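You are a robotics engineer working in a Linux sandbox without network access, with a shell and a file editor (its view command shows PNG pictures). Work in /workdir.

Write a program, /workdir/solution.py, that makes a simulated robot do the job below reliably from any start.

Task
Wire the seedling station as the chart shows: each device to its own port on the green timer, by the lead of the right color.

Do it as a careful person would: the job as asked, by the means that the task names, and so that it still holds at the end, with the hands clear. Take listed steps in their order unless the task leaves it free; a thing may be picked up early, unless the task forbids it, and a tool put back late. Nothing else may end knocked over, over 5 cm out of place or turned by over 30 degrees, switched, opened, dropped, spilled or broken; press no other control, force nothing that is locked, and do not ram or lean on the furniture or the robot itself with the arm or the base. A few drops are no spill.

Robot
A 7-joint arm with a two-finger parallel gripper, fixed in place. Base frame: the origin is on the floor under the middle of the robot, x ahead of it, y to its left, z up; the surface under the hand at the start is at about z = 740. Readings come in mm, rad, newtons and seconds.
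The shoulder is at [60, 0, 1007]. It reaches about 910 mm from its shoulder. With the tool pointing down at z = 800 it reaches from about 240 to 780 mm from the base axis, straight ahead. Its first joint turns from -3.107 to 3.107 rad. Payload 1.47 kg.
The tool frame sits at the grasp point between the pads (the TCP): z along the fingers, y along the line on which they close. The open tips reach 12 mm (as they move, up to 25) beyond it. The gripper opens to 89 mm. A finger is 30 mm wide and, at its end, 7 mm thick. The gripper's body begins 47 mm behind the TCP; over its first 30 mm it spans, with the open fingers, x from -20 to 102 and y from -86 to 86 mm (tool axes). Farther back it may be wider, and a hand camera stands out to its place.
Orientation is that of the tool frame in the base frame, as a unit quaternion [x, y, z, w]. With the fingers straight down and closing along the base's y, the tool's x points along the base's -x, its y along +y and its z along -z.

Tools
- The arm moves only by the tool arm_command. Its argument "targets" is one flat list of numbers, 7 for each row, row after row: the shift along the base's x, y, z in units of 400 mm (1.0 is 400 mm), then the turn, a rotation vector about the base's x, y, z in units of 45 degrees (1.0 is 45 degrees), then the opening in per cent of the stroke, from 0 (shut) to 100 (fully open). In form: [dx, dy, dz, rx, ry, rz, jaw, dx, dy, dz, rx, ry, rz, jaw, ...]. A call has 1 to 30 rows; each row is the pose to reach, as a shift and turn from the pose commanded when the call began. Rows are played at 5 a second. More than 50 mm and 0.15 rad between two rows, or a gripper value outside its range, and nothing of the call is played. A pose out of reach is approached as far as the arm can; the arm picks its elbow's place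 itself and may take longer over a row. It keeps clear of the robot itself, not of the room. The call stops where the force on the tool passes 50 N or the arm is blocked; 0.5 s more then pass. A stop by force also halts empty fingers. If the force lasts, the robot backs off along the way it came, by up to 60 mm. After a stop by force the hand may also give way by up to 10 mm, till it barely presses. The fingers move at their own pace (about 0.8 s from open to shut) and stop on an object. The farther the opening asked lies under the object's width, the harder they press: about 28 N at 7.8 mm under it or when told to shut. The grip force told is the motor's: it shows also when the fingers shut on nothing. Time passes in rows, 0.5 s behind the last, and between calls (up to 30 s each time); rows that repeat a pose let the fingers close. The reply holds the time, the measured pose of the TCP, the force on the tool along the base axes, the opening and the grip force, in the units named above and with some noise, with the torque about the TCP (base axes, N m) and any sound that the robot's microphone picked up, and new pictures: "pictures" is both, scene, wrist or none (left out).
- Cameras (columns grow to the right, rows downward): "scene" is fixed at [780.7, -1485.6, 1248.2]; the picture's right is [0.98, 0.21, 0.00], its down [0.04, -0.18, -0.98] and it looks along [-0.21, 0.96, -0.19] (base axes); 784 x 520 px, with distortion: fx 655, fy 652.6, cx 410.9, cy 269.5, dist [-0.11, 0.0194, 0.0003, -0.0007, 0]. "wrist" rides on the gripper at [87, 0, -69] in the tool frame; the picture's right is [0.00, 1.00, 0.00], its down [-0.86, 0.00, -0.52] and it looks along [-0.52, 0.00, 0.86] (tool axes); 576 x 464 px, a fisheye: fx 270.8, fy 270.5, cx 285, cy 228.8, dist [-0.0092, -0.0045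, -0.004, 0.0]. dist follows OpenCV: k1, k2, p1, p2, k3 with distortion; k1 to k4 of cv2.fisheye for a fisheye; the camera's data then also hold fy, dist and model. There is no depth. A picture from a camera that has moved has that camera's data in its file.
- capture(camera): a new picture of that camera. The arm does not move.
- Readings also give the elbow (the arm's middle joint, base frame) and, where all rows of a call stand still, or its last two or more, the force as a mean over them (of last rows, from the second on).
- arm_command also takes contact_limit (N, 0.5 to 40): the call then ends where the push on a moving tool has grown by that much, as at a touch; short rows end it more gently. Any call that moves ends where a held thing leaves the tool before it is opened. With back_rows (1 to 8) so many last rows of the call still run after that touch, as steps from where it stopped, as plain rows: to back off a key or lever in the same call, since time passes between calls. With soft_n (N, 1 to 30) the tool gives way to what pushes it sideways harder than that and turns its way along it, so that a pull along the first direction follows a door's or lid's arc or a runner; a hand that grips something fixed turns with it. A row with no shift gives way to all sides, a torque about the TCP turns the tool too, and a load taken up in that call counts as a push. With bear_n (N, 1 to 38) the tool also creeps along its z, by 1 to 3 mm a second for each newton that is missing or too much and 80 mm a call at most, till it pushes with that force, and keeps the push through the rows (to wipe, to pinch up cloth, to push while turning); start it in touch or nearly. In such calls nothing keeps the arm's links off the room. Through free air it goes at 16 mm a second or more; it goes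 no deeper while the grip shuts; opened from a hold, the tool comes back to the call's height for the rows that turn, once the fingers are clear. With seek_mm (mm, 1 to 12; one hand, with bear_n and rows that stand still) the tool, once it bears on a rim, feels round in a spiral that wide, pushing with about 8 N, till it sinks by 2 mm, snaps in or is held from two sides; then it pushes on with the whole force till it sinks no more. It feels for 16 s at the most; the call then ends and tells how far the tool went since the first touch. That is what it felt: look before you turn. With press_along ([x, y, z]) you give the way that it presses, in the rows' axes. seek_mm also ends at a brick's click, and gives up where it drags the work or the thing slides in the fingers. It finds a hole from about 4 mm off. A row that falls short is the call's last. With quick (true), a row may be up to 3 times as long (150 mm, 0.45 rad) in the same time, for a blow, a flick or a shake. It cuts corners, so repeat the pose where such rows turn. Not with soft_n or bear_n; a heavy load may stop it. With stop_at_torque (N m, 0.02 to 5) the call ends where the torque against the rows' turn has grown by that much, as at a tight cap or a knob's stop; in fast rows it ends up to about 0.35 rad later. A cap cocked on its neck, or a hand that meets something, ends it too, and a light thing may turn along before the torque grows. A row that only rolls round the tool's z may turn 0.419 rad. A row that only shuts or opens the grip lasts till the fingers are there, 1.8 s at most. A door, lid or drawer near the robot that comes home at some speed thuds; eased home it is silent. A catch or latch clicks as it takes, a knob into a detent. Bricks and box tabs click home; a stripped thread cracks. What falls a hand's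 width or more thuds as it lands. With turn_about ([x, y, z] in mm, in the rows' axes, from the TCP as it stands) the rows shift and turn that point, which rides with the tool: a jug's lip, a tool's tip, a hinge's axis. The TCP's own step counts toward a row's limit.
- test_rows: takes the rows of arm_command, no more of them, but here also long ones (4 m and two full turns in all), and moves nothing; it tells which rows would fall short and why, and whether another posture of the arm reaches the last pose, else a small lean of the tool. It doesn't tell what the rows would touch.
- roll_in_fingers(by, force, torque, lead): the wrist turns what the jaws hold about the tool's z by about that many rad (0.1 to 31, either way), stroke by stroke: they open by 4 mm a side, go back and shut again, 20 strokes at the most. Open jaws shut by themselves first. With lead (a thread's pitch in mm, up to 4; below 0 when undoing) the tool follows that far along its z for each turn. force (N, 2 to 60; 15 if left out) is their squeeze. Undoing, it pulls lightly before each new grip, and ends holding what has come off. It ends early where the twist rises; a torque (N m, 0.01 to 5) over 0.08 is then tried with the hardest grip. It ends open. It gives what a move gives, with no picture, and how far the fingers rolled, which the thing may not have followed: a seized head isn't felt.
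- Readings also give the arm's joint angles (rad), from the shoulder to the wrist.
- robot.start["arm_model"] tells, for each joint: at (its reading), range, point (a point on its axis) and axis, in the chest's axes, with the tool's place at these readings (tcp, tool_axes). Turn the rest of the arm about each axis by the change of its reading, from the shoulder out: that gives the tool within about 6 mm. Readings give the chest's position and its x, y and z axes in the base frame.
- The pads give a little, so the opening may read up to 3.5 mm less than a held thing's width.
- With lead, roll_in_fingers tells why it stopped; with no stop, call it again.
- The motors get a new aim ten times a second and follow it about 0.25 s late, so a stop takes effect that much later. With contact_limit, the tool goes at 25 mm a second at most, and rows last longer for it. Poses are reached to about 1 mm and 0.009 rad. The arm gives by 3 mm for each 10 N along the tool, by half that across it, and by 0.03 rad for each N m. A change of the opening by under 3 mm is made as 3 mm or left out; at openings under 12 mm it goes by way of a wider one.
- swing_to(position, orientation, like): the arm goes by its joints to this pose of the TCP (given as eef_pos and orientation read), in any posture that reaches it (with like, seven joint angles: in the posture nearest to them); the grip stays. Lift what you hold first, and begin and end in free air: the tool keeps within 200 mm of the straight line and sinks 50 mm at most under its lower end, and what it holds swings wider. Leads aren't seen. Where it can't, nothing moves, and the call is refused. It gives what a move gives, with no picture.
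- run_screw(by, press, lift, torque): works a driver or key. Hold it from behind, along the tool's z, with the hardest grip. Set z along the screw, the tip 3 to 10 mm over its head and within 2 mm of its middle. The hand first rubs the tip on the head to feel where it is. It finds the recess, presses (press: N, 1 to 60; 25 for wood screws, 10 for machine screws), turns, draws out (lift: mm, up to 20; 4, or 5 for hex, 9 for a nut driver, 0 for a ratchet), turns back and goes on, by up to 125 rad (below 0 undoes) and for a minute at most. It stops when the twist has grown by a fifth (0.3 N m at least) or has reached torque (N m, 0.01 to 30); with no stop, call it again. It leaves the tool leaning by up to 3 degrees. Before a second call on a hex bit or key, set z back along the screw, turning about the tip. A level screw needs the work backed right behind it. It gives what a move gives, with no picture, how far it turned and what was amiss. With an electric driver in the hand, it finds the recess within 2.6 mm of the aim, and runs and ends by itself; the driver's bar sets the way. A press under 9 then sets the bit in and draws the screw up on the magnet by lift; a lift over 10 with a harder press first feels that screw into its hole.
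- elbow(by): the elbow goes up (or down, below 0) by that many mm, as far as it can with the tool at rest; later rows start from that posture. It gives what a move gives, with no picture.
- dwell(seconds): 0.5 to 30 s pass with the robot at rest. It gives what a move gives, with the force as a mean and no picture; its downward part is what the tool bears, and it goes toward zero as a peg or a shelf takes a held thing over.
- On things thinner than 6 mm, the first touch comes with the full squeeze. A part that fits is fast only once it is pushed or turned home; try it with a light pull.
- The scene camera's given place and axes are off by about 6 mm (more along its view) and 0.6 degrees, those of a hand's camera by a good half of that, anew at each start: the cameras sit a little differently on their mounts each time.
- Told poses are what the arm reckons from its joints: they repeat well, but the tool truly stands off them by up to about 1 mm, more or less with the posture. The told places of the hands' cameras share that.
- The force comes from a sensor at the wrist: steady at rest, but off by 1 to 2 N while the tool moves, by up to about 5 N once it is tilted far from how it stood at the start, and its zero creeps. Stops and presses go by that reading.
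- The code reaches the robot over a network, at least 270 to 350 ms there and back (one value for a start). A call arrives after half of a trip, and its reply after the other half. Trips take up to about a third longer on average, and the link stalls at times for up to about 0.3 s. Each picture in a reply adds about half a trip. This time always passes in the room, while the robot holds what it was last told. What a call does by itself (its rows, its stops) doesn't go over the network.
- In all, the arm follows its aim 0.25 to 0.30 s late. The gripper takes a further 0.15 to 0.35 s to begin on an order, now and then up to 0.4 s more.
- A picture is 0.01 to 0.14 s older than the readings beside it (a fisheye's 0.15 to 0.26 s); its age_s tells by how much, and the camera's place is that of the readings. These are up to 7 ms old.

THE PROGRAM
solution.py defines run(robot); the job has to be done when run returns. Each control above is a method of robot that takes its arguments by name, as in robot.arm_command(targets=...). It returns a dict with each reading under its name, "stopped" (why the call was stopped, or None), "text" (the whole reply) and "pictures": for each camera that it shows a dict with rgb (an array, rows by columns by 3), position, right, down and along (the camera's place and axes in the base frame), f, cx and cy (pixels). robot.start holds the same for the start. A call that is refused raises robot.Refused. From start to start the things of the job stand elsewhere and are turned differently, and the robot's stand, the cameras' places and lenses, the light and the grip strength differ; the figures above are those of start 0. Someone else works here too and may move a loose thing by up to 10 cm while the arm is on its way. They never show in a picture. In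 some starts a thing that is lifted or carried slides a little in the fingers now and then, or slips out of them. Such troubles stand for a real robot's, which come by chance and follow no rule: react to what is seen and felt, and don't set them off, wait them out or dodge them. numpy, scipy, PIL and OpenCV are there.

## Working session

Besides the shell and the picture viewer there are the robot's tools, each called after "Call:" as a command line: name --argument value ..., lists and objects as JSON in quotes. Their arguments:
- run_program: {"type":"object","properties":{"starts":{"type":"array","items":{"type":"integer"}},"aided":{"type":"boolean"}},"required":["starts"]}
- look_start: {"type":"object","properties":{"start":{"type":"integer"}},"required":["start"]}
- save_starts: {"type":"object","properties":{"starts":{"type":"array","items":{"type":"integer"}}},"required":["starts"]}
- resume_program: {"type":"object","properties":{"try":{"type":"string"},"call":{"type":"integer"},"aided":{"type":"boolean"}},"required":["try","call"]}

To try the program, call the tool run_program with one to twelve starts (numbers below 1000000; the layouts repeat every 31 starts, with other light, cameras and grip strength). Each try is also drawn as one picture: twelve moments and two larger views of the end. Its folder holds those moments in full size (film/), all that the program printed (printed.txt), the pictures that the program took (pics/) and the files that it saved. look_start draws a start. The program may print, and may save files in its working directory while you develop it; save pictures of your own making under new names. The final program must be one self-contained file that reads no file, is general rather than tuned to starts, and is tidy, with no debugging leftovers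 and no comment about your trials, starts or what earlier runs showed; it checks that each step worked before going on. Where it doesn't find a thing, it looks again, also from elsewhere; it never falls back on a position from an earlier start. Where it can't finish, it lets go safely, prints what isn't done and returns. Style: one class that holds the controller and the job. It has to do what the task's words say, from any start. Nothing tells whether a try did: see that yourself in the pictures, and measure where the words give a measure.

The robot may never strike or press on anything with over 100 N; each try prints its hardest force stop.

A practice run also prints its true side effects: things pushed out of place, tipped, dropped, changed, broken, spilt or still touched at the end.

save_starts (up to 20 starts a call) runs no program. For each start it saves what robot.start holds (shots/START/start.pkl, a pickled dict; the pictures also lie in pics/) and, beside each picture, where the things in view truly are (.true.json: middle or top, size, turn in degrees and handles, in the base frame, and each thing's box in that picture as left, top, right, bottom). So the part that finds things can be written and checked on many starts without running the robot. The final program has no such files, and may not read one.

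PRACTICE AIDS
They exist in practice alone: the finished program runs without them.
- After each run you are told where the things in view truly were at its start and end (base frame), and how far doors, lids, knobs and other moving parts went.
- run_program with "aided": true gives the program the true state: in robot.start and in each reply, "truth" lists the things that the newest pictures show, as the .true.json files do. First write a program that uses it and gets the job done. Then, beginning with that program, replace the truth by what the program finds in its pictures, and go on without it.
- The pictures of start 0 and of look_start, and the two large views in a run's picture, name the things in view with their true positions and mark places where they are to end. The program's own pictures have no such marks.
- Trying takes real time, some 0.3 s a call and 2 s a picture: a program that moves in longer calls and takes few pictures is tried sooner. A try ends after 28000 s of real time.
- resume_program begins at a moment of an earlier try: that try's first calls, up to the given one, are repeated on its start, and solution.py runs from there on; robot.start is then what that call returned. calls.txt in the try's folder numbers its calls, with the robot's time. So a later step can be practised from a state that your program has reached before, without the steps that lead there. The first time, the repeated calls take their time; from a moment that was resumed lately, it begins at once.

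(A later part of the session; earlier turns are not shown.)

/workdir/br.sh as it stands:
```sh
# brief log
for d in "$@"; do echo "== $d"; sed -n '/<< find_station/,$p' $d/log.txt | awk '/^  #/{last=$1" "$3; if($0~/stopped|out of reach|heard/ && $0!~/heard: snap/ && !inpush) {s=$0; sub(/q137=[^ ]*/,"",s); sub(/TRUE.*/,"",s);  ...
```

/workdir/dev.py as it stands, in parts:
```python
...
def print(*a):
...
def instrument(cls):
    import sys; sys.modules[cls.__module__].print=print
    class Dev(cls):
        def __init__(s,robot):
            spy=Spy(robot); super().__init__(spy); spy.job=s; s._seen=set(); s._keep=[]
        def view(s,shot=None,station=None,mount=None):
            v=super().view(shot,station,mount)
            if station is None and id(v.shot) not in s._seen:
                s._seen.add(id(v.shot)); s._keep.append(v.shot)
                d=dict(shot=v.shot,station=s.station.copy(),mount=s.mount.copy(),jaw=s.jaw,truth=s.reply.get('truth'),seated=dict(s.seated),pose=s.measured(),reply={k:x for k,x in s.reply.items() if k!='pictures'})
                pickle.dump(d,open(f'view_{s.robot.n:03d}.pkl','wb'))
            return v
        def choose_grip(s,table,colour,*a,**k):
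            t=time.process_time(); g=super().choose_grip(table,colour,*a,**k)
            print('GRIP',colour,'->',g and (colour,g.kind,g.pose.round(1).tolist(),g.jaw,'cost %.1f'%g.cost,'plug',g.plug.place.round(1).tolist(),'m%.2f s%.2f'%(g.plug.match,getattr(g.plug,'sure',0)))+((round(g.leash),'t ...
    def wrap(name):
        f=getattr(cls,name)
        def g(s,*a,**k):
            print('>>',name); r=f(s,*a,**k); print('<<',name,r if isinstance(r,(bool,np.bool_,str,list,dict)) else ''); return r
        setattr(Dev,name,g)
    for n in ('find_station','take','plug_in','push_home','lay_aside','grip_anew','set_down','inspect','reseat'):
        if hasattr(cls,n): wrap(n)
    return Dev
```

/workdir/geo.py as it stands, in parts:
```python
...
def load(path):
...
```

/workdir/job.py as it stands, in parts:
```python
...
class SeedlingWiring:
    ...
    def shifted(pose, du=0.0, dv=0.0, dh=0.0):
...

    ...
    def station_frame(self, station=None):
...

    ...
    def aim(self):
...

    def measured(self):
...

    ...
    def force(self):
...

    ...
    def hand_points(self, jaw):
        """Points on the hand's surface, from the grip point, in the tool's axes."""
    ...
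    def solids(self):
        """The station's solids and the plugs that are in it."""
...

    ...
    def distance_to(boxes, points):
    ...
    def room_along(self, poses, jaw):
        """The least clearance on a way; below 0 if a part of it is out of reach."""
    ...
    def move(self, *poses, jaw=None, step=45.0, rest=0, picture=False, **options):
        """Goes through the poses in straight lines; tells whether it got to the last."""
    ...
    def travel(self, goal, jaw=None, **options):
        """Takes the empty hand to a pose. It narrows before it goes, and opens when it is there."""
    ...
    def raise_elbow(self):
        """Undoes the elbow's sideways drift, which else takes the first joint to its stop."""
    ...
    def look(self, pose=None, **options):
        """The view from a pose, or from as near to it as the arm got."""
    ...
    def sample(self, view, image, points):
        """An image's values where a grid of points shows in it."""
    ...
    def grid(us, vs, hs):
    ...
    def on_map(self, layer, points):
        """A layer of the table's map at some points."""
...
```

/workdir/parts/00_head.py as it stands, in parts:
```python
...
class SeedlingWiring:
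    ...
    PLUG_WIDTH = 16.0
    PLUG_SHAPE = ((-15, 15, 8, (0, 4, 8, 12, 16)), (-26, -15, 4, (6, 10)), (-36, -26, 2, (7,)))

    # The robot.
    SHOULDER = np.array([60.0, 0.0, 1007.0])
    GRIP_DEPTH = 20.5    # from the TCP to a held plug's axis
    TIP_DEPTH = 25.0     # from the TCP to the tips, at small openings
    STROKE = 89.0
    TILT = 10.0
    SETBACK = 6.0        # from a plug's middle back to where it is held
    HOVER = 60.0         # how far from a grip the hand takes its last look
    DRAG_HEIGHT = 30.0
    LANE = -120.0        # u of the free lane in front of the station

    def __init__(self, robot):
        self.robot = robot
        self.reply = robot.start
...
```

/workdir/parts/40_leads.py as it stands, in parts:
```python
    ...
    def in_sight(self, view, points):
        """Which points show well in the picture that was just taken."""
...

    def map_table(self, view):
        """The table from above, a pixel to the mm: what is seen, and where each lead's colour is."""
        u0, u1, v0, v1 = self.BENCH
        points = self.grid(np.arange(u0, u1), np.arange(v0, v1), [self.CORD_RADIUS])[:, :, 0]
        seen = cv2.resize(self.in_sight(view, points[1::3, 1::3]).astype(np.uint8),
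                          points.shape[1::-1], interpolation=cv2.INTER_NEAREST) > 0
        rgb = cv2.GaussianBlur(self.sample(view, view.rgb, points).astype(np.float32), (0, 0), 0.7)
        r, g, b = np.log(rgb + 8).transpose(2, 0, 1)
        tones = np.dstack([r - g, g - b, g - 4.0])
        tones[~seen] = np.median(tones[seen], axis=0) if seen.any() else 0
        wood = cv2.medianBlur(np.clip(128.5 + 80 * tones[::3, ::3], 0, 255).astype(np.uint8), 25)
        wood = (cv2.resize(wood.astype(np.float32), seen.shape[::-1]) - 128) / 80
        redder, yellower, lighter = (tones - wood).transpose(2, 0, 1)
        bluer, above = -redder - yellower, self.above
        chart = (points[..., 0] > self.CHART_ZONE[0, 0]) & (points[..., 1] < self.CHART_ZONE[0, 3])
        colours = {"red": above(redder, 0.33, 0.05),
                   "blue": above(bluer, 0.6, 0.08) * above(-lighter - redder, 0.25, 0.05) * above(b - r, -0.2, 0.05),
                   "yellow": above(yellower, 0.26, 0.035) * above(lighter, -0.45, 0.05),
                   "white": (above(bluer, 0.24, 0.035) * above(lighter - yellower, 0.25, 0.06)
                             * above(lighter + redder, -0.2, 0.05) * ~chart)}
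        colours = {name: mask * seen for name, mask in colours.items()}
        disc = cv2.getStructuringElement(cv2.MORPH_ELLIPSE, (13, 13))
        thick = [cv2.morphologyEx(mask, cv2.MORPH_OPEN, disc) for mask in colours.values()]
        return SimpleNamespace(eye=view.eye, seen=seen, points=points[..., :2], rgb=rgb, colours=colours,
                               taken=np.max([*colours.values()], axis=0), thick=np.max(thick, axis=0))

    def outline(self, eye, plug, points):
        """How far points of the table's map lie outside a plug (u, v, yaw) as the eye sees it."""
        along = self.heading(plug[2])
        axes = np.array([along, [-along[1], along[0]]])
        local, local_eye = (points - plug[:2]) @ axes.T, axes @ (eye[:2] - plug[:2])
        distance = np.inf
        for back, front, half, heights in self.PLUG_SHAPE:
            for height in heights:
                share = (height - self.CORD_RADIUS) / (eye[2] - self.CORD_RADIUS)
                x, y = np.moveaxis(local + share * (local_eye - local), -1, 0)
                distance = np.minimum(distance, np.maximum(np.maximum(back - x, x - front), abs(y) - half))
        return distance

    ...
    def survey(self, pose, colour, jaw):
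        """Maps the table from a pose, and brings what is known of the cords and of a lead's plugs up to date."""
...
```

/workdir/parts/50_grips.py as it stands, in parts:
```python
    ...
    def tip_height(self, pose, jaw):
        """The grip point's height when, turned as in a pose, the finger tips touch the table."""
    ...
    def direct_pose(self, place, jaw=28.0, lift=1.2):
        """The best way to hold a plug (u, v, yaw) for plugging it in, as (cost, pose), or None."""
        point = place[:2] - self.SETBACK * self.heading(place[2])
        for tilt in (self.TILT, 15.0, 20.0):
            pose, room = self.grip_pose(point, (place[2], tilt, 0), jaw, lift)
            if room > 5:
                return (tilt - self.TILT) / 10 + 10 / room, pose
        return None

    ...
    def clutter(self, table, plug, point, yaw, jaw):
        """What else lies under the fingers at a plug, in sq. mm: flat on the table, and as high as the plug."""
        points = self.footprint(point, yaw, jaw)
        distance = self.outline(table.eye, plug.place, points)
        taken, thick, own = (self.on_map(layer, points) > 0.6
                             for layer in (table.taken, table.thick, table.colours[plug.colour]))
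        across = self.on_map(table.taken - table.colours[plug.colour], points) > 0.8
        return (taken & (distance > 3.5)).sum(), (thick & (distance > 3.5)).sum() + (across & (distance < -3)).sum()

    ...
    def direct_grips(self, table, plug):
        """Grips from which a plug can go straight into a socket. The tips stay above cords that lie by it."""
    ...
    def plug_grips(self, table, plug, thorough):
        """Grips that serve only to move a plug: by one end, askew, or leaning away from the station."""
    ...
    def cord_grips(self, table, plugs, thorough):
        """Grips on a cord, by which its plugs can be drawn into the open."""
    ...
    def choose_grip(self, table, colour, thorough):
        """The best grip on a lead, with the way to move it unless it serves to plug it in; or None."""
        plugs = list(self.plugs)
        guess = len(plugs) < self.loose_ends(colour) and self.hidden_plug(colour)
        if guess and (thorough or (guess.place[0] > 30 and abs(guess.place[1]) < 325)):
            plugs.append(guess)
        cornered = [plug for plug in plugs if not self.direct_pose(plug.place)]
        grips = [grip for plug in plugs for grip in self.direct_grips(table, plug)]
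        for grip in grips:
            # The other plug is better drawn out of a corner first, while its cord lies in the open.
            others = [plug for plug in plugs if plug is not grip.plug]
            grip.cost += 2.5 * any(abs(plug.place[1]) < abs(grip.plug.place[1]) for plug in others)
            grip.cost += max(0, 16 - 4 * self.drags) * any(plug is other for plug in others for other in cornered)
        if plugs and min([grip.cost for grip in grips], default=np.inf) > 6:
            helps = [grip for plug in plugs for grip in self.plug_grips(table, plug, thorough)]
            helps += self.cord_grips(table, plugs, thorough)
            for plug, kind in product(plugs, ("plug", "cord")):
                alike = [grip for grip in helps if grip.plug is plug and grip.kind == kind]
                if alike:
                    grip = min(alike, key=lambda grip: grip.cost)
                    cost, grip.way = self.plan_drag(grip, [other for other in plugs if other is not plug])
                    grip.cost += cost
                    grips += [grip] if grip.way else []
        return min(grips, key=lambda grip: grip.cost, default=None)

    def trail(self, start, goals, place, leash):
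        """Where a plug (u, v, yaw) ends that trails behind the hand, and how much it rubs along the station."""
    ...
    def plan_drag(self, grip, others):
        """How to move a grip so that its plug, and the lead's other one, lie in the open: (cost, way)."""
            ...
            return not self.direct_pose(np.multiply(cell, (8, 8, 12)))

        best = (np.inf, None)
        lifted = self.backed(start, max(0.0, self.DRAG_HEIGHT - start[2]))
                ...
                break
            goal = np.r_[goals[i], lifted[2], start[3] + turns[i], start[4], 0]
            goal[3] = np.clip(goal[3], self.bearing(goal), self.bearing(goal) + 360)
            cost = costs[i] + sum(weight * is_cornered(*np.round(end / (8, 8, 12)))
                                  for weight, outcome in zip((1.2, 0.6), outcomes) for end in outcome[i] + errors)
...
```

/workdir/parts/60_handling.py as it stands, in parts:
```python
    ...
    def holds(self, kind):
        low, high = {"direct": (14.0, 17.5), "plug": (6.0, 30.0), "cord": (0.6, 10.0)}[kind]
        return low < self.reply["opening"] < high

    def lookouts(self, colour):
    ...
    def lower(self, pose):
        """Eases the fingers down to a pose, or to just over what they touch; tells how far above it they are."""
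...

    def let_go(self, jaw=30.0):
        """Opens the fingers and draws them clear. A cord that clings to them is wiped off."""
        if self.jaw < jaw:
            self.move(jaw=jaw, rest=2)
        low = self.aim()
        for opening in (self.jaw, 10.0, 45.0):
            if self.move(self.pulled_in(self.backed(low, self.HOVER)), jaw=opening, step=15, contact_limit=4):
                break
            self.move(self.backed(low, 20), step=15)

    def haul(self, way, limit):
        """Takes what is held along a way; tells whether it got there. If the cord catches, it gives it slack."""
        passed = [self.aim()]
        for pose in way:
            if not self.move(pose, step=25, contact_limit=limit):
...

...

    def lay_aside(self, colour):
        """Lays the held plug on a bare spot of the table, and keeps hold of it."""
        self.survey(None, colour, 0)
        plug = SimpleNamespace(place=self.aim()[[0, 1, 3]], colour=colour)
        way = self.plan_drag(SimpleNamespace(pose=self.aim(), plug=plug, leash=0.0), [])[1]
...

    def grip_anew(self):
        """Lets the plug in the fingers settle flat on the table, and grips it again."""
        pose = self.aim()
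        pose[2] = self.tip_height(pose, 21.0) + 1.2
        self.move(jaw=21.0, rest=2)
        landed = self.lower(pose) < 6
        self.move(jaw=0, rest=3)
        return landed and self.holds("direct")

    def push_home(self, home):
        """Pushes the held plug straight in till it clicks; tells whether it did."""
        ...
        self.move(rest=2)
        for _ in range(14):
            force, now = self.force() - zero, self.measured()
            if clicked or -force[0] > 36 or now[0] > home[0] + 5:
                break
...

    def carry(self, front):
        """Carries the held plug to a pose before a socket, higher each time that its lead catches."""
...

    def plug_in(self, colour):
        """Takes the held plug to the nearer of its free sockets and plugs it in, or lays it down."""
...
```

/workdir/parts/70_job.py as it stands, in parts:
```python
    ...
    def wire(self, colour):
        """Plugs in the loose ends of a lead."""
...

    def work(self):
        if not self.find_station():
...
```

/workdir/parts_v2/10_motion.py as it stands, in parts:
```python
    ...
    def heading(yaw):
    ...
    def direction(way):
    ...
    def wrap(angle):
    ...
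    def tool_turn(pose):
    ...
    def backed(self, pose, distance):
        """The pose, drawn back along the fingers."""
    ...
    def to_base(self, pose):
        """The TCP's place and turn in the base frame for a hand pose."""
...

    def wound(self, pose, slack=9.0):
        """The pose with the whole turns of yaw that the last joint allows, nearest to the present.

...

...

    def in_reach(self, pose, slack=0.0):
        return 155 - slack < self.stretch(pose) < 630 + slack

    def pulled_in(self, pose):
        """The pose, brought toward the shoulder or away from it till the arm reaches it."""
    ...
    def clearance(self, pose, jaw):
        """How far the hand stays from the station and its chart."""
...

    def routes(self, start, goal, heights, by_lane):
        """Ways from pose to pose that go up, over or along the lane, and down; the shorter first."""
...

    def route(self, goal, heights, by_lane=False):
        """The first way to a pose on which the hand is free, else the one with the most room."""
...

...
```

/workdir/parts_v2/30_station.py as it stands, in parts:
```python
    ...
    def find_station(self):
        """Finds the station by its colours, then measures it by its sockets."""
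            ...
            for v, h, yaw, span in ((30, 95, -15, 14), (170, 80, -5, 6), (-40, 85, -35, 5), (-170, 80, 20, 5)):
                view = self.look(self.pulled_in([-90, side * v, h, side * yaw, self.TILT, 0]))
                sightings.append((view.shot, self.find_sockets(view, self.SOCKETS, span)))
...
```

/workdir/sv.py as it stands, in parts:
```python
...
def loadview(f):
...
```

```bash
cd /workdir && grep -n -B3 -A1 ">> push_home" runs/012_start0/log.txt | head -6 | cut -c1-200; cat > exp_base.py <<'E'
import sys; sys.path.insert(0,'/workdir')
import job, dev, pickle, glob, numpy as np
def restore(robot,run,call):
    j=dev.instrument(job.SeedlingWiring)(robot)
    f=[x for x in sorted(glob.glob(f'/workdir/runs/{run}/view*')) if int(x[-7:-4])<=call][-1]
    d=pickle.load(open(f,'rb'))
    j.station,j.mount,j.jaw,j.seated=d['station'],d['mount'],d['jaw'],d['seated']
    return j
E
cat > solution.py <<'E'
import sys; sys.path.insert(0,'/workdir')
from exp_base import *
def run(robot):
    j=restore(robot,'012_start0',36)
    front=j.aim().round(0); front[1]=157.5; front[2]=40.2; front[3:]=[360*round(front[3]/360),10,0]
    home0=j.shifted(front,du=-21-front[0])
    along=j.station_frame()[1].apply([1,0,0]).tolist()
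    for dh,dv,dt in [(0,0,0),(3,0,0),(-4,0,0),(0,3,0),(6,0,0),(0,0,6),(0,0,-6),(0,0,9),(0,0,-9),(0,0,13)]:
        home=home0+[0,dv,dh-31*np.sin(np.radians(dt)),0,dt,0]
        dev.print('TRIAL',dh,dv,dt)
        j.move(j.shifted(home,du=-26),rest=3,picture=True)
        j.move(j.shifted(home,du=-14), j.shifted(home,du=-3), step=3, contact_limit=3.5)
        j.move(rest=30,bear_n=32,seek_mm=7,press_along=along)
        j.move(rest=2,picture=True)
        j.move(j.shifted(j.aim(),du=-25),step=3)
E
```

```text
47-  #34 arm_ t=106.6 at=[-51.6, 158.3, 69.3, -0.0, 9.7, -0.3] F=[0.0, 0.1, -0.2] w=15.8 q137=0.2,1.1,-2.1  
48-  #35 arm_ t=108.6 at=[-47.6, 157.3, 40.9, -0.0, 9.3, -0.0] F=[0.0, 0.3, -0.3] w=15.8 q137=0.3,1.0,-2.0  
49-  #36 arm_ t=110.4 at=[-46.2, 157.2, 40.1, 0.0, 10.0, 0.1] F=[-0.2, 0.1, -0.2] w=15.8 q137=0.3,1.0,-2.0 PIC TRUE r[100,-312,8]/3/90 r[103,-359,8]/3/90 y[48,347,8]/11/90 y[-41,157,39]/-0/90 b[66,-45
50:>> push_home
51-  #37 arm_ t=113.0 at=[-31.2, 157.4, 40.3, 0.1, 9.7, -0.3] F=[-0.1, 0.6, 0.1] w=15.8 q137=0.3,1.0,-2.0  stopped in row 8: the force on the tool changed by as much as was asked; the commanded pose n
--
```

Call:
resume_program --try "012_start0" --call 36 --aided true

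```text
start 0: the program ran to its end; ended at 299 s after 50 calls; force stops 0; side effects: yellow lead b is still touched; picture: runs/013_start0/film.png
truly, at the start (base frame, mm): red lead middle [569.0, 125.0, 742.0]; red plug middle [653.0, 254.0, 748.0], turned -42.0 degrees; red plug middle [688.0, 222.0, 748.0], turned -42.0 degrees; yellow lead middle [107.0, 658.0, 744.0]; yellow plug middle [202.0, 716.0, 748.0], turned -66.0 degrees; blue lead middle [724.0, 12.0, 743.0]; blue plug middle [732.0, 127.0, 748.0], turned -16.0 degrees; blue plug middle [778.0, 113.0, 748.0], turned -16.0 degrees; white lead middle [18.0, 657.0, 743.0]; white plug middle [95.0, 792.0, 748.0], turned -39.0 degrees; white plug middle [129.0, 761.0, 748.0], turned -40.0 degrees
truly, at the end (base frame, mm): red lead middle [569.0, 125.0, 742.0]; red plug middle [653.0, 254.0, 748.0], turned -42.0 degrees; red plug middle [688.0, 222.0, 748.0], turned -42.0 degrees; yellow lead middle [106.0, 533.0, 744.0]; yellow plug middle [150.0, 682.0, 748.0], turned -34.0 degrees; yellow plug middle [220.0, 485.0, 772.0], turned -47.0 degrees; blue lead middle [724.0, 12.0, 743.0]; blue plug middle [732.0, 127.0, 748.0], turned -16.0 degrees; blue plug middle [778.0, 113.0, 748.0], turned -16.0 degrees; white lead middle [55.0, 628.0, 743.0]; white plug middle [95.0, 790.0, 748.0], turned -30.0 degrees; white plug middle [125.0, 746.0, 748.0], turned -11.0 degrees; seedling flat middle [412.0, 790.0, 779.0], turned -45.0 degrees
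```

```bash
cd /workdir && sed 's/q137=[^ ]*//; s/; the commanded.*//; s/ b\[.*//; s/r\[[^ ]* //g; s/y\[4[^ ]* //; s/arm_ //; s/stopped in row.*changed by.*/touch/' runs/013_start0/log.txt | cut -c1-300 | awk '/TRIAL/{n=0} {n++; if(n!=6) print}'
```

```text
TRIAL 0 0 0
  #1 t=112.3 at=[-47.7, 156.9, 40.7, 0.0, 10.0, 0.1] F=[0.0, -0.0, -0.2] w=15.8  PIC TRUE y[-42,157,40]/-0/90
  #2 t=115.0 at=[-31.0, 157.7, 40.2, 0.0, 10.0, 0.1] F=[0.1, -0.2, 0.3] w=15.8   touch
  #3 t=121.3 at=[-21.2, 157.4, 41.7, -0.3, 3.1, -1.2] F=[-12.5, -0.8, 2.6] w=15.8   the tool went since the first touch: [6.7, 7.2, 1.8] | heard: snap | stopped in row 28: it sank and bears again, or is held from two sides
  #4 t=122.6 at=[-21.2, 157.4, 41.7, -0.3, 3.1, -1.2] F=[-0.7, 0.4, -0.5] w=15.8  PIC TRUE y[-17,157,41]/-0/87
TRIAL 3 0 0
  #6 t=127.4 at=[-46.7, 157.4, 42.8, 0.1, 10.1, 0.1] F=[0.3, 0.2, -0.1] w=15.8  PIC TRUE y[-42,157,43]/-0/94
  #7 t=130.1 at=[-30.5, 157.8, 43.0, 0.1, 10.0, 0.1] F=[-0.7, 0.3, 0.1] w=15.8   touch
  #8 t=135.5 at=[-20.4, 157.4, 40.5, -0.2, 5.1, -1.0] F=[-11.4, -0.8, 1.5] w=15.8   the tool went since the first touch: [8.0, 8.3, -2.1] | heard: snap | stopped in row 23: it sank and bears again, or is held from two sides
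  #9 t=136.8 at=[-20.4, 157.4, 40.5, -0.3, 5.1, -1.0] F=[-0.3, 0.5, -0.4] w=15.8  PIC TRUE y[-16,158,40]/-0/90
TRIAL -4 0 0
  #11 t=141.6 at=[-47.2, 157.0, 36.0, -0.1, 9.9, -0.0] F=[0.2, 0.5, -0.1] w=15.8  PIC TRUE y[-43,156,36]/-0/94
  #12 t=144.6 at=[-29.6, 157.7, 36.6, -0.1, 10.0, -0.1] F=[-5.2, -1.5, 7.1] w=15.8   touch
  #13 t=152.5 at=[-20.1, 157.7, 41.0, 0.3, 0.1, -0.0] F=[-11.0, -0.5, 1.9] w=15.8   the tool went since the first touch: [8.3, 7.9, 4.4] | heard: snap | stopped in row 30: it sank and bears again, or is held from two sides
  #14 t=153.8 at=[-20.1, 157.7, 41.0, 0.3, 0.1, -0.0] F=[-0.6, -0.1, 0.0] w=15.8  PIC TRUE y[-17,157,41]/-0/88
TRIAL 0 3 0
  #16 t=158.6 at=[-47.3, 160.3, 40.1, -0.2, 10.0, 0.1] F=[0.1, 0.3, -0.2] w=15.8  PIC TRUE y[-44,160,40]/-0/98
  #17 t=161.7 at=[-29.2, 160.8, 39.8, -0.1, 9.8, 0.0] F=[-0.4, 0.1, 0.1] w=15.8   touch
  #18 t=169.4 at=[-19.4, 157.5, 40.0, -0.1, 0.4, -0.8] F=[-12.3, -0.2, 1.4] w=15.8   the tool went since the first touch: [11.0, 7.4, 0.4] | heard: snap | stopped in row 30: it sank and bears again, or is held from two sides
  #19 t=170.8 at=[-19.4, 157.5, 40.0, -0.1, 0.4, -0.8] F=[-0.2, 0.4, -0.0] w=15.8  PIC TRUE y[-16,158,40]/-0/90
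TRIAL 6 0 0
  #21 t=175.6 at=[-47.2, 157.7, 45.6, -0.1, 9.7, -0.0] F=[0.1, 0.1, -0.1] w=15.8  PIC TRUE y[-44,158,46]/-0/99
  #22 t=178.6 at=[-28.6, 157.8, 46.7, 0.1, 10.1, -0.1] F=[-0.7, 0.1, 0.0] w=15.8   touch
  #23 t=196.1 at=[-28.6, 155.8, 51.6, 0.6, 9.7, 0.0] F=[-7.8, 0.3, 0.0] w=15.8   the tool went since the first touch: [1.4, -1.3, 5.7]
  #24 t=197.5 at=[-28.6, 155.8, 51.6, 0.6, 9.7, 0.0] F=[-7.6, 2.3, -0.1] w=15.8  PIC TRUE y[-25,156,52]/1/99
TRIAL 0 0 6
  #26 t=202.2 at=[-46.9, 157.1, 37.4, 0.1, 16.3, -0.0] F=[0.3, 0.2, -0.4] w=15.8  PIC TRUE y[-44,157,38]/-0/106
  #27 t=205.3 at=[-28.0, 158.4, 36.4, -0.0, 15.8, 0.3] F=[-1.3, 0.1, -0.7] w=15.8   touch
  #28 t=214.6 at=[-24.8, 158.0, 35.6, -0.8, 9.6, 0.1] F=[-11.0, 0.1, -1.1] w=15.8   the tool went since the first touch: [3.7, 3.3, -0.4] | stopped in row 30: it sank and bears again, or is held from two sides
  #29 t=216.0 at=[-24.9, 158.0, 35.7, -0.8, 9.5, 0.1] F=[-0.1, -0.1, -0.2] w=15.8  PIC TRUE y[-23,158,36]/-1/99
TRIAL 0 0 -6
  #31 t=220.7 at=[-47.1, 157.6, 43.8, 0.1, 4.1, -0.1] F=[0.1, 0.0, -0.1] w=15.8  PIC TRUE y[-44,158,44]/-0/94
  #32 t=223.7 at=[-28.5, 157.7, 43.9, 0.1, 4.1, -0.1] F=[-0.8, 0.1, -0.1] w=15.8   touch
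  #33 t=231.5 at=[-18.7, 157.5, 40.0, -0.2, -2.4, -0.0] F=[-10.7, 0.1, 1.1] w=15.8   the tool went since the first touch: [9.0, 8.3, -2.7] | heard: snap | stopped in row 30: it sank and bears again, or is held from two sides
  #34 t=232.7 at=[-18.7, 157.6, 40.0, -0.2, -2.4, -0.0] F=[0.3, 0.1, 0.3] w=15.8  PIC TRUE y[-16,158,40]/-0/89
TRIAL 0 0 9
  #36 t=237.8 at=[-46.7, 157.9, 35.5, -0.1, 18.9, 0.0] F=[-0.1, -0.0, -0.2] w=15.8  PIC TRUE y[-44,158,36]/-0/111
  #37 t=240.9 at=[-26.2, 157.5, 34.7, -0.0, 18.9, -0.0] F=[-0.2, 0.5, -0.3] w=15.8   touch
  #38 t=250.5 at=[-24.1, 157.4, 33.0, 0.0, 12.5, -0.7] F=[-10.7, 0.2, -1.1] w=15.8   the tool went since the first touch: [3.4, 2.8, -1.2] | stopped in row 30: it sank and bears again, or is held from two sides
  #39 t=251.9 at=[-24.2, 157.5, 33.0, 0.0, 12.6, -0.8] F=[-0.5, 0.2, -0.1] w=15.8  PIC TRUE y[-23,157,34]/-0/105
TRIAL 0 0 -9
  #41 t=256.7 at=[-46.9, 157.7, 45.4, 0.1, 1.3, 0.1] F=[0.3, 0.2, 0.1] w=15.8  PIC TRUE y[-45,157,46]/-0/94
  #42 t=259.9 at=[-27.7, 157.8, 43.9, 0.3, 1.0, -0.0] F=[-0.2, -0.2, 0.1] w=15.8   touch
  #43 t=267.4 at=[-18.0, 157.6, 39.8, -0.1, -3.3, -0.6] F=[-9.4, -0.3, 1.1] w=15.8   the tool went since the first touch: [7.8, 7.8, -4.4] | heard: snap | stopped in row 30: it sank and bears again, or is held from two sides
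  #44 t=268.7 at=[-18.0, 157.5, 39.8, 0.0, -3.4, -0.6] F=[-2.4, 1.0, 0.5] w=15.8  PIC TRUE y[-16,158,40]/-0/90
TRIAL 0 0 13
  #46 t=273.9 at=[-47.2, 157.5, 33.1, 0.1, 22.8, 0.1] F=[0.2, 0.0, -0.3] w=15.8  PIC TRUE y[-46,158,34]/-0/116
  #47 t=277.3 at=[-24.8, 158.3, 33.2, 0.0, 23.2, -0.1] F=[-0.4, 0.1, 0.0] w=15.8   touch
  #48 t=294.8 at=[-23.2, 157.7, 27.6, -2.0, 22.7, -3.4] F=[-8.7, -1.5, 0.2] w=15.8   the tool went since the first touch: [1.2, 1.6, -4.9]
  #49 t=296.1 at=[-23.2, 157.7, 27.6, -2.0, 22.7, -3.4] F=[-7.5, -0.3, -3.1] w=15.8  PIC TRUE y[-22,158,29]/-2/117
```

```bash
cd /workdir && mkdir -p parts_v3 && cp parts/* parts_v3/ && python - <<'E'
import re
p='parts/10_motion.py'; s=open(p).read()
a=s.index('    def wound(self'); b=s.index('    def in_reach(')
s=s[:a]+'''    def wrist(self, pose):
        """The way from the shoulder to the wrist, and how far the arm stretches for it."""
        along = self.tool_turn(pose).apply([0, 0, 1])
        span = pose[:3] - (247 + self.GRIP_DEPTH) * along - self.shoulder()
        axial = span @ along
        return span, np.hypot(np.linalg.norm(span - axial * along) - 76, axial)

    def stop_yaw(self, pose):
        """The yaw at which the hand points along the forearm. The last joint's stops lie there and a turn on."""
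        span, stretch = self.wrist(pose)
        level, stretch = np.hypot(*span[:2]), np.clip(stretch, 100, 648)
        bend = 13 + np.degrees(np.arccos((351 ** 2 - 298 ** 2 + stretch ** 2) / (702 * stretch)))
        cos, sin = self.heading(np.degrees(np.arctan2(span[2], level - 60)) - bend)
        forearm = self.tool_turn(pose).inv().apply(np.r_[cos * span[:2] / level, sin])
        bearing = self.bearing(pose)
        return bearing + self.wrap(pose[3] - self.direction(-forearm) - bearing)

    def wound(self, pose, slack=9.0):
        """The pose with the whole turns of yaw that the last joint allows, nearest to the present.

        The elbow makes up for a little slack beyond the stops.
        """
        stop, now = self.stop_yaw(pose), self.aim()[3]
        offset = self.wrap(pose[3] - stop)
        yaws = [stop + turn for turn in (offset, offset + 360) if -slack <= turn <= 360 + slack]
        return np.r_[pose[:3], min(yaws, key=lambda yaw: abs(yaw - now)), pose[4:]]

    def within_stops(self, pose):
        stop = self.stop_yaw(pose)
        return np.r_[pose[:3], np.clip(pose[3], stop, stop + 360), pose[4:]]

'''+s[b:]
s=s.replace('self.stretch(pose)','self.wrist(pose)[1]')
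a=s.index('    def routes('); b=s.index('    def route(self')
s=s[:a]+'''    def in_lane(self, pose):
        """The pose in the lane that lies nearest, and keeps the arm off the mast on the robot's left."""
        u, shoulder = min(pose[0], self.LANE), self.shoulder()
        v = shoulder[1] + (u - shoulder[0]) * np.tan(np.radians(min(85 - self.station[2], 80)))
        return np.r_[u, min(pose[1], v), pose[2:5], 0]

    def routes(self, start, goal, heights, by_lane):
        """Ways from pose to pose that go up, over or along the lane, and down; the shorter first."""
        for height in heights:
            up, over = (self.pulled_in(self.backed(p, max(0.0, height - p[2]))) for p in (start, goal))
            if not by_lane:
                yield [up, over, goal]
            for wide in (0, 40, 80):
                out, back = (self.pulled_in(self.shifted(p, dv=np.sign(p[1]) * wide * (p[0] > -30)))
                             for p in (up, over))
                leave, enter = (self.in_lane(np.r_[p[:2], height, p[3:]]) for p in (out, back))
                lane = [self.within_stops(self.pulled_in(pose)) for pose in np.linspace(leave, enter, 5)]
                yield [up, out, *lane, back, over, goal]

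'''+s[b:]
open(p,'w').write(s)
p='parts/50_grips.py'; s=open(p).read()
s=s.replace('''            goal = np.r_[goals[i], lifted[2], start[3] + turns[i], start[4], 0]
            goal[3] = np.clip(goal[3], self.bearing(goal), self.bearing(goal) + 360)
''','''            goal = self.within_stops(np.r_[goals[i], lifted[2], start[3] + turns[i], start[4], 0])
''')
s=s.replace('''        taken, thick, own = (self.on_map(layer, points) > 0.6
                             for layer in (table.taken, table.thick, table.colours[plug.colour]))
''','''        taken, thick = (self.on_map(layer, points) > 0.6 for layer in (table.taken, table.thick))
''')
a=s.index('        cornered = [plug for plug in plugs if not self.direct_pose'); b=s.index('        return min(grips, key=lambda grip: grip.cost, default=None)')
s=s[:a]+'''        grips = [grip for plug in plugs for grip in self.direct_grips(table, plug)]
        stuck = [plug for plug in plugs if not any(grip.plug is plug and grip.cost < 6 for grip in grips)]
        helps = [grip for plug in stuck for grip in self.plug_grips(table, plug, thorough)]
        # A plug that only its cord can draw out of a corner comes first, while that cord lies in the open.
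        cornered = [plug for plug in stuck if not self.direct_pose(plug.place)
                    and not any(grip.plug is plug for grip in helps)]
        for grip in grips:
            grip.cost += 2.5 * any(abs(plug.place[1]) < abs(grip.plug.place[1]) for plug in plugs)
            grip.cost += max(0, 16 - 4 * self.drags) * any(plug is not grip.plug for plug in cornered)
        if stuck and min([grip.cost for grip in grips], default=np.inf) > 8.5:
            helps += self.cord_grips(table, plugs, thorough)
            for plug, kind in product(stuck, ("plug", "cord")):
                alike = [grip for grip in helps if grip.plug is plug and grip.kind == kind]
                if alike:
                    grip = min(alike, key=lambda grip: grip.cost)
                    cost, grip.way = self.plan_drag(grip, [other for other in plugs if other is not plug])
                    grip.cost += cost
                    grips += [grip] if grip.way else []
'''+s[b:]
open(p,'w').write(s)
p='parts/60_handling.py'; s=open(p).read()
s=s.replace('''    def carry(self, front):''','''    def home_pose(self, name, tilt, drop=0.0):
        """The hand's pose with a plug home in a socket, whose axis lies that far under the grip point.

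        The hand rolls about the plug where the last joint would else go the long way round and wind the cord up.
        """
        yaw = 360.0 * round(self.aim()[3] / 360)
        for roll in np.arange(0.0, 31.0, 2) * (-1 if yaw else 1):
            cos, sin = drop * self.heading(roll)
            pose = np.array([-15 - self.SETBACK, self.SOCKETS[name] - sin, self.SOCKET_HEIGHT + cos, yaw, tilt, roll])
            if abs(self.within_stops(pose)[3] - yaw) < 2:
                break
        return pose

    def carry(self, front):''')
open(p,'w').write(s)
E
sh build.sh; cat > t7.py <<'E'
import glob,numpy as np
from sv import loadview
seen=set()
for D in sorted(glob.glob('runs/00[78]*'),key=lambda s:int(s.split('start')[1])):
    j,v,d=loadview(sorted(glob.glob(D+'/view*'))[-1]); sh=tuple((j.shoulder()[:2]/25).round())
    if sh in seen: continue
    seen.add(sh); out=[]
    for name in j.SOCKETS:
        best=None
        for yaw in (0,360):
            j.aim_yaw=yaw+j.station[2]; j.aim_place,j.aim_turn=j.to_base(np.array([0,0,100,yaw,0,0.]))
            j.seated={n:'red' for n in j.SOCKETS if n!=name}
            r=[(j.home_pose(name,t,1.)) for t in (10,15)]
            if best is None or abs(r[0][5])>abs(best[0][5]): best=r
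        out.append(f"{best[0][5]:.0f}:"+'/'.join(f"{j.clearance(j.shifted(p,du=2),28):.0f}" for p in best)+('' if j.in_reach(best[0]) and j.in_reach(j.backed(j.shifted(best[0],du=-26),70)) else '!'))
    print(j.shoulder()[:2].round(),' '.join(out))
E
python t7.py
```

```text
[-498.  -71.] 18:2/2 14:2/2 10:2/2 6:2/2 4:2/2 0:2/2 -6:2/2 -10:2/2
[-497.   28.] 12:2/2 8:2/2 4:2/2 0:2/2 -4:2/2 -6:2/2 -12:2/2 -16:2/2
[-379.   69.] 12:2/2 6:2/2 2:2/2 -4:2/2 -6:2/2 -10:2/2 -14:2/2 -18:2/2
[-547.   28.] 14:2/2 8:2/2 4:2/2 0:2/2 -4:2/2 -6:2/2 -12:2/2 -16:2/2
[-498.   78.] 10:2/2 6:2/2 0:2/2 -4:2/2 -6:2/2 -10:2/2 -14:2/2 -20:2/2
[-497.  -22.] 16:2/2 12:2/2 6:2/2 4:2/2 0:2/2 -4:2/2 -8:2/2 -14:2/2
[-380.  121.] 8:2/2 2:2/2 -4:2/2 -6:2/2 -10:2/2 -12:2/2 -16:2/2 -20:2/2
[-598.   77.] 10:2/2 6:2/2 0:2/2 -4:2/2 -6:2/2 -10:2/2 -16:2/2 -20:2/2
[-378.  -80.] 18:2/2 14:2/2 10:2/2 8:2/2 4:2/2 0:2/2 -6:2/2 -10:2/2
[-447.  -22.] 16:2/2 12:2/2 6:2/2 4:2/2 0:2/2 -4:2/2 -8:2/2 -14:2/2
[-448.  -72.] 18:2/2 14:2/2 10:2/2 6:2/2 4:2/2 0:2/2 -6:2/2 -10:2/2
```

```bash
cd /workdir && python - <<'E'
import glob,numpy as np
from sv import loadview
j,v,d=loadview(sorted(glob.glob('runs/012_start0/view*'))[-1])
for name in j.SOCKETS:
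    j.seated={n:'red' for n in j.SOCKETS if n!=name}; out=[]
    for roll in (-20,-12,0,12,18):
        r=[]
        for t in (2,7,10,15):
            pose=np.array([-20,j.SOCKETS[name],40,0,t,roll]); hp=j.hand_points(28); hp=hp[hp[:,2]<-60]
            r.append(j.distance_to(j.solids(),hp@j.tool_turn(pose).as_matrix().T+pose[:3]).min())
        out.append(f"{roll}:"+'/'.join(f'{x:.0f}' for x in r))
    print(name,' '.join(out))
E
```

```text
heat mat -20:27/30/32/36 -12:31/34/36/39 0:36/38/40/43 12:18/28/31/35 18:8/20/26/31
grow lamp -20:13/21/25/29 -12:6/16/23/31 0:6/15/19/23 12:4/7/8/11 18:0/0/0/7
timer FAN -20:6/13/15/18 -12:6/13/17/21 0:6/13/17/23 12:4/7/8/11 18:0/0/0/7
timer LAMP -20:0/0/0/7 -12:4/7/8/11 0:6/13/17/23 12:4/7/8/11 18:0/0/0/7
timer PROBE -20:0/0/0/7 -12:4/7/8/11 0:6/13/17/23 12:4/7/8/11 18:0/0/0/7
timer HEAT -20:0/0/0/7 -12:4/7/8/11 0:6/13/17/23 12:6/13/17/21 18:6/13/16/19
soil probe -20:0/0/0/7 -12:4/7/8/11 0:2/3/8/19 12:0/1/8/18 18:0/1/8/18
fan -20:0/1/8/18 -12:0/1/8/18 0:0/1/8/18 12:0/1/8/18 18:0/1/8/18
```

```bash
cd /workdir && python - <<'E'
p='parts/00_head.py'; s=open(p).read()
s=s.replace("TILT = 10.0","TILT = 15.0")
open(p,'w').write(s)
p='parts/30_station.py'; s=open(p).read()
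s=s.replace("side * yaw, self.TILT, 0]","side * yaw, 10, 0]")
open(p,'w').write(s)
p='parts/50_grips.py'; s=open(p).read()
s=s.replace("for tilt in (self.TILT, 15.0, 20.0):","for tilt in (self.TILT, self.TILT + 5, self.TILT - 5):")
s=s.replace("return (tilt - self.TILT) / 10 + 10 / room, pose","return abs(tilt - self.TILT) / 10 + 10 / room, pose")
open(p,'w').write(s)

p='parts/40_leads.py'; s=open(p).read()
a=s.index('    def map_table('); b=s.index('    def outline(')
s=s[:a]+'''    def colour_masks(self, view, points, seen):
        """Where each lead's colour stands out from the wood, on a grid of points a mm apart."""
        rgb = cv2.GaussianBlur(self.sample(view, view.rgb, points).astype(np.float32), (0, 0), 0.7)
        r, g, b = np.log(rgb + 8).transpose(2, 0, 1)
        tones = np.dstack([r - g, g - b, g - 4.0])
        tones[~seen] = np.median(tones[seen], axis=0) if seen.any() else 0
        wood = cv2.medianBlur(np.clip(128.5 + 80 * tones[::3, ::3], 0, 255).astype(np.uint8), 25)
        wood = (cv2.resize(wood.astype(np.float32), seen.shape[::-1]) - 128) / 80
        redder, yellower, lighter = (tones - wood).transpose(2, 0, 1)
        bluer, above = -redder - yellower, self.above
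        chart = (points[..., 0] > self.CHART_ZONE[0, 0]) & (points[..., 1] < self.CHART_ZONE[0, 3])
        masks = {"red": above(redder, 0.33, 0.05),
                 "blue": above(bluer, 0.6, 0.08) * above(-lighter - redder, 0.25, 0.05) * above(b - r, -0.2, 0.05),
                 "yellow": above(yellower, 0.26, 0.035) * above(lighter, -0.45, 0.05),
                 "white": (above(bluer, 0.24, 0.035) * above(lighter - yellower, 0.25, 0.06)
                           * above(lighter + redder, -0.2, 0.05) * ~chart)}
        return {colour: mask * seen for colour, mask in masks.items()}

    def map_table(self, view):
        """The table from above, a pixel to the mm: what is seen, and where each lead's colour is."""
        u0, u1, v0, v1 = self.BENCH
        points = self.grid(np.arange(u0, u1), np.arange(v0, v1), [self.CORD_RADIUS])[:, :, 0]
        seen = cv2.resize(self.in_sight(view, points[1::3, 1::3]).astype(np.uint8),
                          points.shape[1::-1], interpolation=cv2.INTER_NEAREST) > 0
        colours = self.colour_masks(view, points, seen)
        disc = cv2.getStructuringElement(cv2.MORPH_ELLIPSE, (13, 13))
        thick = [cv2.morphologyEx(mask, cv2.MORPH_OPEN, disc) for mask in colours.values()]
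        return SimpleNamespace(eye=view.eye, seen=seen, points=points[..., :2], colours=colours,
                               taken=np.max([*colours.values()], axis=0), thick=np.max(thick, axis=0))

    def plug_gap(self, view, name, colour):
        """How far the plug in a socket stands out, seen from above its back end; inf if none of its colour is in."""
        us, vs = np.arange(-100.0, -7), np.arange(-60.0, 61)
        points = self.grid(us, self.SOCKETS[name] + vs, [self.SOCKET_HEIGHT])[:, :, 0]
        mask = self.colour_masks(view, points, np.ones(points.shape[:2], bool))[colour]
        width = mask[:, abs(vs) < 8].mean(1)
        if width[(us > -28) & (us < -14)].mean() < 0.7:
            return np.inf
        widening = -ndimage.gaussian_filter1d(mask[:, (abs(vs) > 4) & (abs(vs) < 8)].mean(1), 1.5, order=1)
        return -31 - us[np.where((us > -46) & (us < -26), widening, np.inf).argmin()]

'''+s[b:]
open(p,'w').write(s)

p='parts/60_handling.py'; s=open(p).read()
s=s.replace('''        low, high = {"direct": (14.0, 17.5), "plug": (6.0, 30.0), "cord": (0.6, 10.0)}[kind]
        return low < self.reply["opening"] < high
''','''        """Whether the opening fits a kind of grip. A direct grip may be on a plug's sides or on its edges."""
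        widths = {"direct": [(14.0, 17.5), (21.3, 23.3)], "plug": [(6.0, 30.0)], "cord": [(0.6, 10.0)]}[kind]
        return any(low < self.reply["opening"] < high for low, high in widths)
''')
a=s.index('    def let_go('); b=s.index('    def haul(')
s=s[:a]+'''    def let_go(self, jaw=30.0):
        """Opens the fingers and draws them up, high enough for any loop of cord to slip off them."""
        if self.jaw < jaw:
            self.move(jaw=jaw, rest=2)
        low = self.aim()
        clear = self.pulled_in(self.backed(low, self.HOVER))
        tops = [self.pulled_in(self.backed(low, height - low[2])) for height in (240, 160) if height > clear[2]]
        way = [clear, *[top for top in tops if self.room_along([clear, top], jaw) > 5][:1]]
        for opening in (self.jaw, 10.0, 45.0):
            if self.move(*way, jaw=opening, step=15, contact_limit=4):
                break
            self.move(self.backed(low, 20), step=15, contact_limit=10)

'''+s[b:]
a=s.index('    def grip_anew('); b=s.index('    def push_home(')
s=s[:a]+'''    def grip_anew(self):
        """Lets the plug in the fingers settle flat on the table, and grips it again."""
        pose, jaw = self.aim(), self.reply["opening"] + 5
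        pose[2] = self.tip_height(pose, jaw) + 1.2
        self.move(jaw=jaw, rest=2)
        landed = self.lower(pose) < 6
        self.move(jaw=0, rest=3)
        return landed and self.holds("direct")

'''+s[b:]
s=s.replace("for _ in range(14):\n            force, now","for _ in range(16):\n            force, now").replace("-force[0] > 36","-force[0] > 40")
a=s.index('    def plug_in(')
s=s[:a]+'''    def insert(self, name, colour, tilt, drop):
        """Plugs in the plug that is held before a socket, and lets it go; tells whether it went home.

        One that jams may lie askew in the fingers, so the hand then tries other tilts.
        """
        for extra in (0, 8, -8, 15):
            home = self.home_pose(name, tilt + extra, drop - 0.26 * extra)
            if extra and self.clearance(self.shifted(home, du=-6), self.PLUG_WIDTH) < 1:
                continue
            self.move(self.shifted(home, du=-20), step=8, rest=3, picture=True)
            self.view()
            if not self.holds("direct"):
                break
            if self.push_home(home):
                self.seated[name] = colour
                self.let_go(self.reply["opening"] + 11)
                return True
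            self.move(self.shifted(self.aim(), du=-16), step=5, contact_limit=30)
        self.move(self.shifted(self.aim(), du=-20), step=8, contact_limit=10)
        return False

    def plug_in(self, colour):
        """Takes the plug just gripped to the nearer of its free sockets and plugs it in, or lays it down."""
        free = [name for name in self.CHART[colour] if name not in self.seated]
        name = min(free, key=lambda name: abs(self.SOCKETS[name] - self.aim()[1]))
        for last_try in (False, True):
            held = self.measured()
            tilt, drop = held[4], held[2] - max(self.PLUG_WIDTH, self.reply["opening"]) / 2
            arrived = self.carry(self.shifted(self.home_pose(name, tilt, drop), du=-26))
            if arrived and self.insert(name, colour, tilt, drop):
                return True
            self.last_seen[colour] = self.aim()[:2]
            if not (self.holds("plug") and self.lay_aside(colour, tilt) and arrived and not last_try
                    and self.grip_anew()):
                break
        self.let_go()
        return False

    def reseat(self, name, colour, gap):
        """Takes a plug that hangs loose in its socket, draws it out and plugs it in anew."""
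        pose = self.shifted(self.home_pose(name, self.TILT), du=-gap)
        if self.travel(self.backed(pose, self.HOVER), jaw=30.0) and self.lower(self.wound(pose)) < 3:
            self.move(jaw=0, rest=3)
        if self.jaw == 0 and self.holds("direct"):
            self.move(self.shifted(self.aim(), du=-15), step=3, contact_limit=40)
            if self.insert(name, colour, self.TILT, 0.0):
                return
            self.lay_aside(colour, self.TILT)
        self.let_go()

'''
s=s.replace('''    def lay_aside(self, colour):
        """Lays the held plug on a bare spot of the table, and keeps hold of it."""
        self.survey(None, colour, 0)
''','''    def lay_aside(self, colour, tilt):
        """Lays the held plug, which is level at that tilt, on a bare spot of the table, and keeps hold of it."""
        self.move(self.within_stops(np.r_[self.aim()[:4], tilt, 0]), contact_limit=6)
        self.survey(None, colour, 0)
''')
open(p,'w').write(s)

p='parts/70_job.py'; s=open(p).read()
a=s.index('    def work(')
s=s[:a]+'''    def inspect(self):
        """Looks down on each plug that was put in. Forgets those that are gone, and reseats the loose ones."""
        gaps = dict.fromkeys(self.seated, np.inf)
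        self.raise_elbow()
        for v in (130, -130, *(self.SOCKETS[name] + 30 for name in self.seated)):
            names = [name for name in gaps if gaps[name] > 2 and abs(self.SOCKETS[name] - v) < 110]
            if names:
                view = self.look(self.pulled_in([-118, v, 110, 180, 0, 0]), jaw=30.0)
                for name in names:
                    gaps[name] = min(gaps[name], self.plug_gap(view, name, self.seated[name]))
        faults = {name: self.seated.pop(name) for name in gaps if gaps[name] > 2}
        for name, colour in faults.items():
            self.last_seen[colour] = np.array([self.LANE, self.SOCKETS[name]])
            if gaps[name] < np.inf:
                self.reseat(name, colour, gaps[name])
        print(gaps)
        return not faults

    def work(self):
        if not self.find_station():
            print("Not done: the station was not found.")
            return
        for _ in range(3):
            for colour in self.CHART:
                self.wire(colour)
            if self.inspect() and len(self.seated) == len(self.SOCKETS):
                break
        self.travel(self.pulled_in(np.r_[self.LANE, self.aim()[1], 260, self.aim()[3], 0, 0]))
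        for colour, ends in self.CHART.items():
            for name in ends:
                if name not in self.seated:
                    print(f"Not done: the {colour} lead is not plugged into the {name} socket.")
'''
open(p,'w').write(s)
p='dev.py'; s=open(p).read()
s=s.replace("'inspect','reseat')","'inspect','reseat','insert')")
open(p,'w').write(s)
E
sed -i 's/T.rgb/j.sample(T.view,T.view.rgb,np.dstack([T.points,2+0*T.points[...,0]]))/' tp.py; cat tp.py | head -20; cat tg.py; sh build.sh; python -c "import job"
```

```text
import glob,numpy as np,cv2,time,sys
from sv import loadview
from cs import truth
COL={'red':(0,0,255),'blue':(255,80,0),'yellow':(0,255,255),'white':(255,255,255)}
def draw(j,T,plugs=(),crop=True):
    im=(j.sample(T.view,T.view.rgb,np.dstack([T.points,2+0*T.points[...,0]]))[:,:,::-1]*0.0).astype(np.float32); im[T.seen]=50
    for c,m in T.colours.items(): im=im*(1-m[...,None])+m[...,None]*np.array(COL[c])
    im=im.astype(np.uint8); raw=j.sample(T.view,T.view.rgb,np.dstack([T.points,2+0*T.points[...,0]]))[:,:,::-1].astype(np.uint8)
    for p in plugs:
        d=j.outline(T.eye,p.place,T.points); im[abs(d)<.5]=(0,255,0)
    both=[x[::-1,::-1] for x in (raw,im)]
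    return both
if __name__=='__main__':
  res=[];ims=[];t0=time.time()
  for D in sorted(glob.glob('runs/00[78]*')):
    for k,f in enumerate(sorted(glob.glob(D+'/view*'))[-4:]):
        j,v,d=loadview(f); T=j.map_table(v); tr=truth(j,d); allp=[]
        for c in j.CHART:
            P=j.find_plugs(T,c); allp+=P; used=set()
            for p in P:
import glob,numpy as np,time,sys
from sv import loadview
def plan(f,col,thorough=False):
    j,v,d=loadview(f); j.look=lambda *a,**k:v
    t=time.time(); T=j.survey(None,col,0); g=j.choose_grip(T,col,thorough)
    r=lambda x:str(np.round(x).astype(int).tolist()).replace(' ','')
    print(f[5:].replace('view_','').replace('.pkl',''),col,*[r(p.place) for p in j.plugs],'->',*((g.kind,r(g.pose),g.jaw,'c%.1f'%g.cost,r(g.plug.place),round(g.leash),g.way and r(g.way[-1][[0,1,3]])) if g else (None,)),'%.1fs'%(time.time()-t))
if __name__=='__main__':
  for col in ('red','yellow'):
    for D in sorted(glob.glob('runs/00[78]*')):
      for f in sorted(glob.glob(D+'/view*'))[-4::2]:
        if (loadview(f)[1].eye[1]<0)==(col=='red'): plan(f,col)
  plan('runs/009_start0/view_067.pkl','red'); plan('runs/009_start4/view_048.pkl','red')
  plan('runs/011_start10/view_045.pkl','red'); plan('runs/011_start21/view_129.pkl','yellow'); plan('runs/011_start0/view_281.pkl','yellow')
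```

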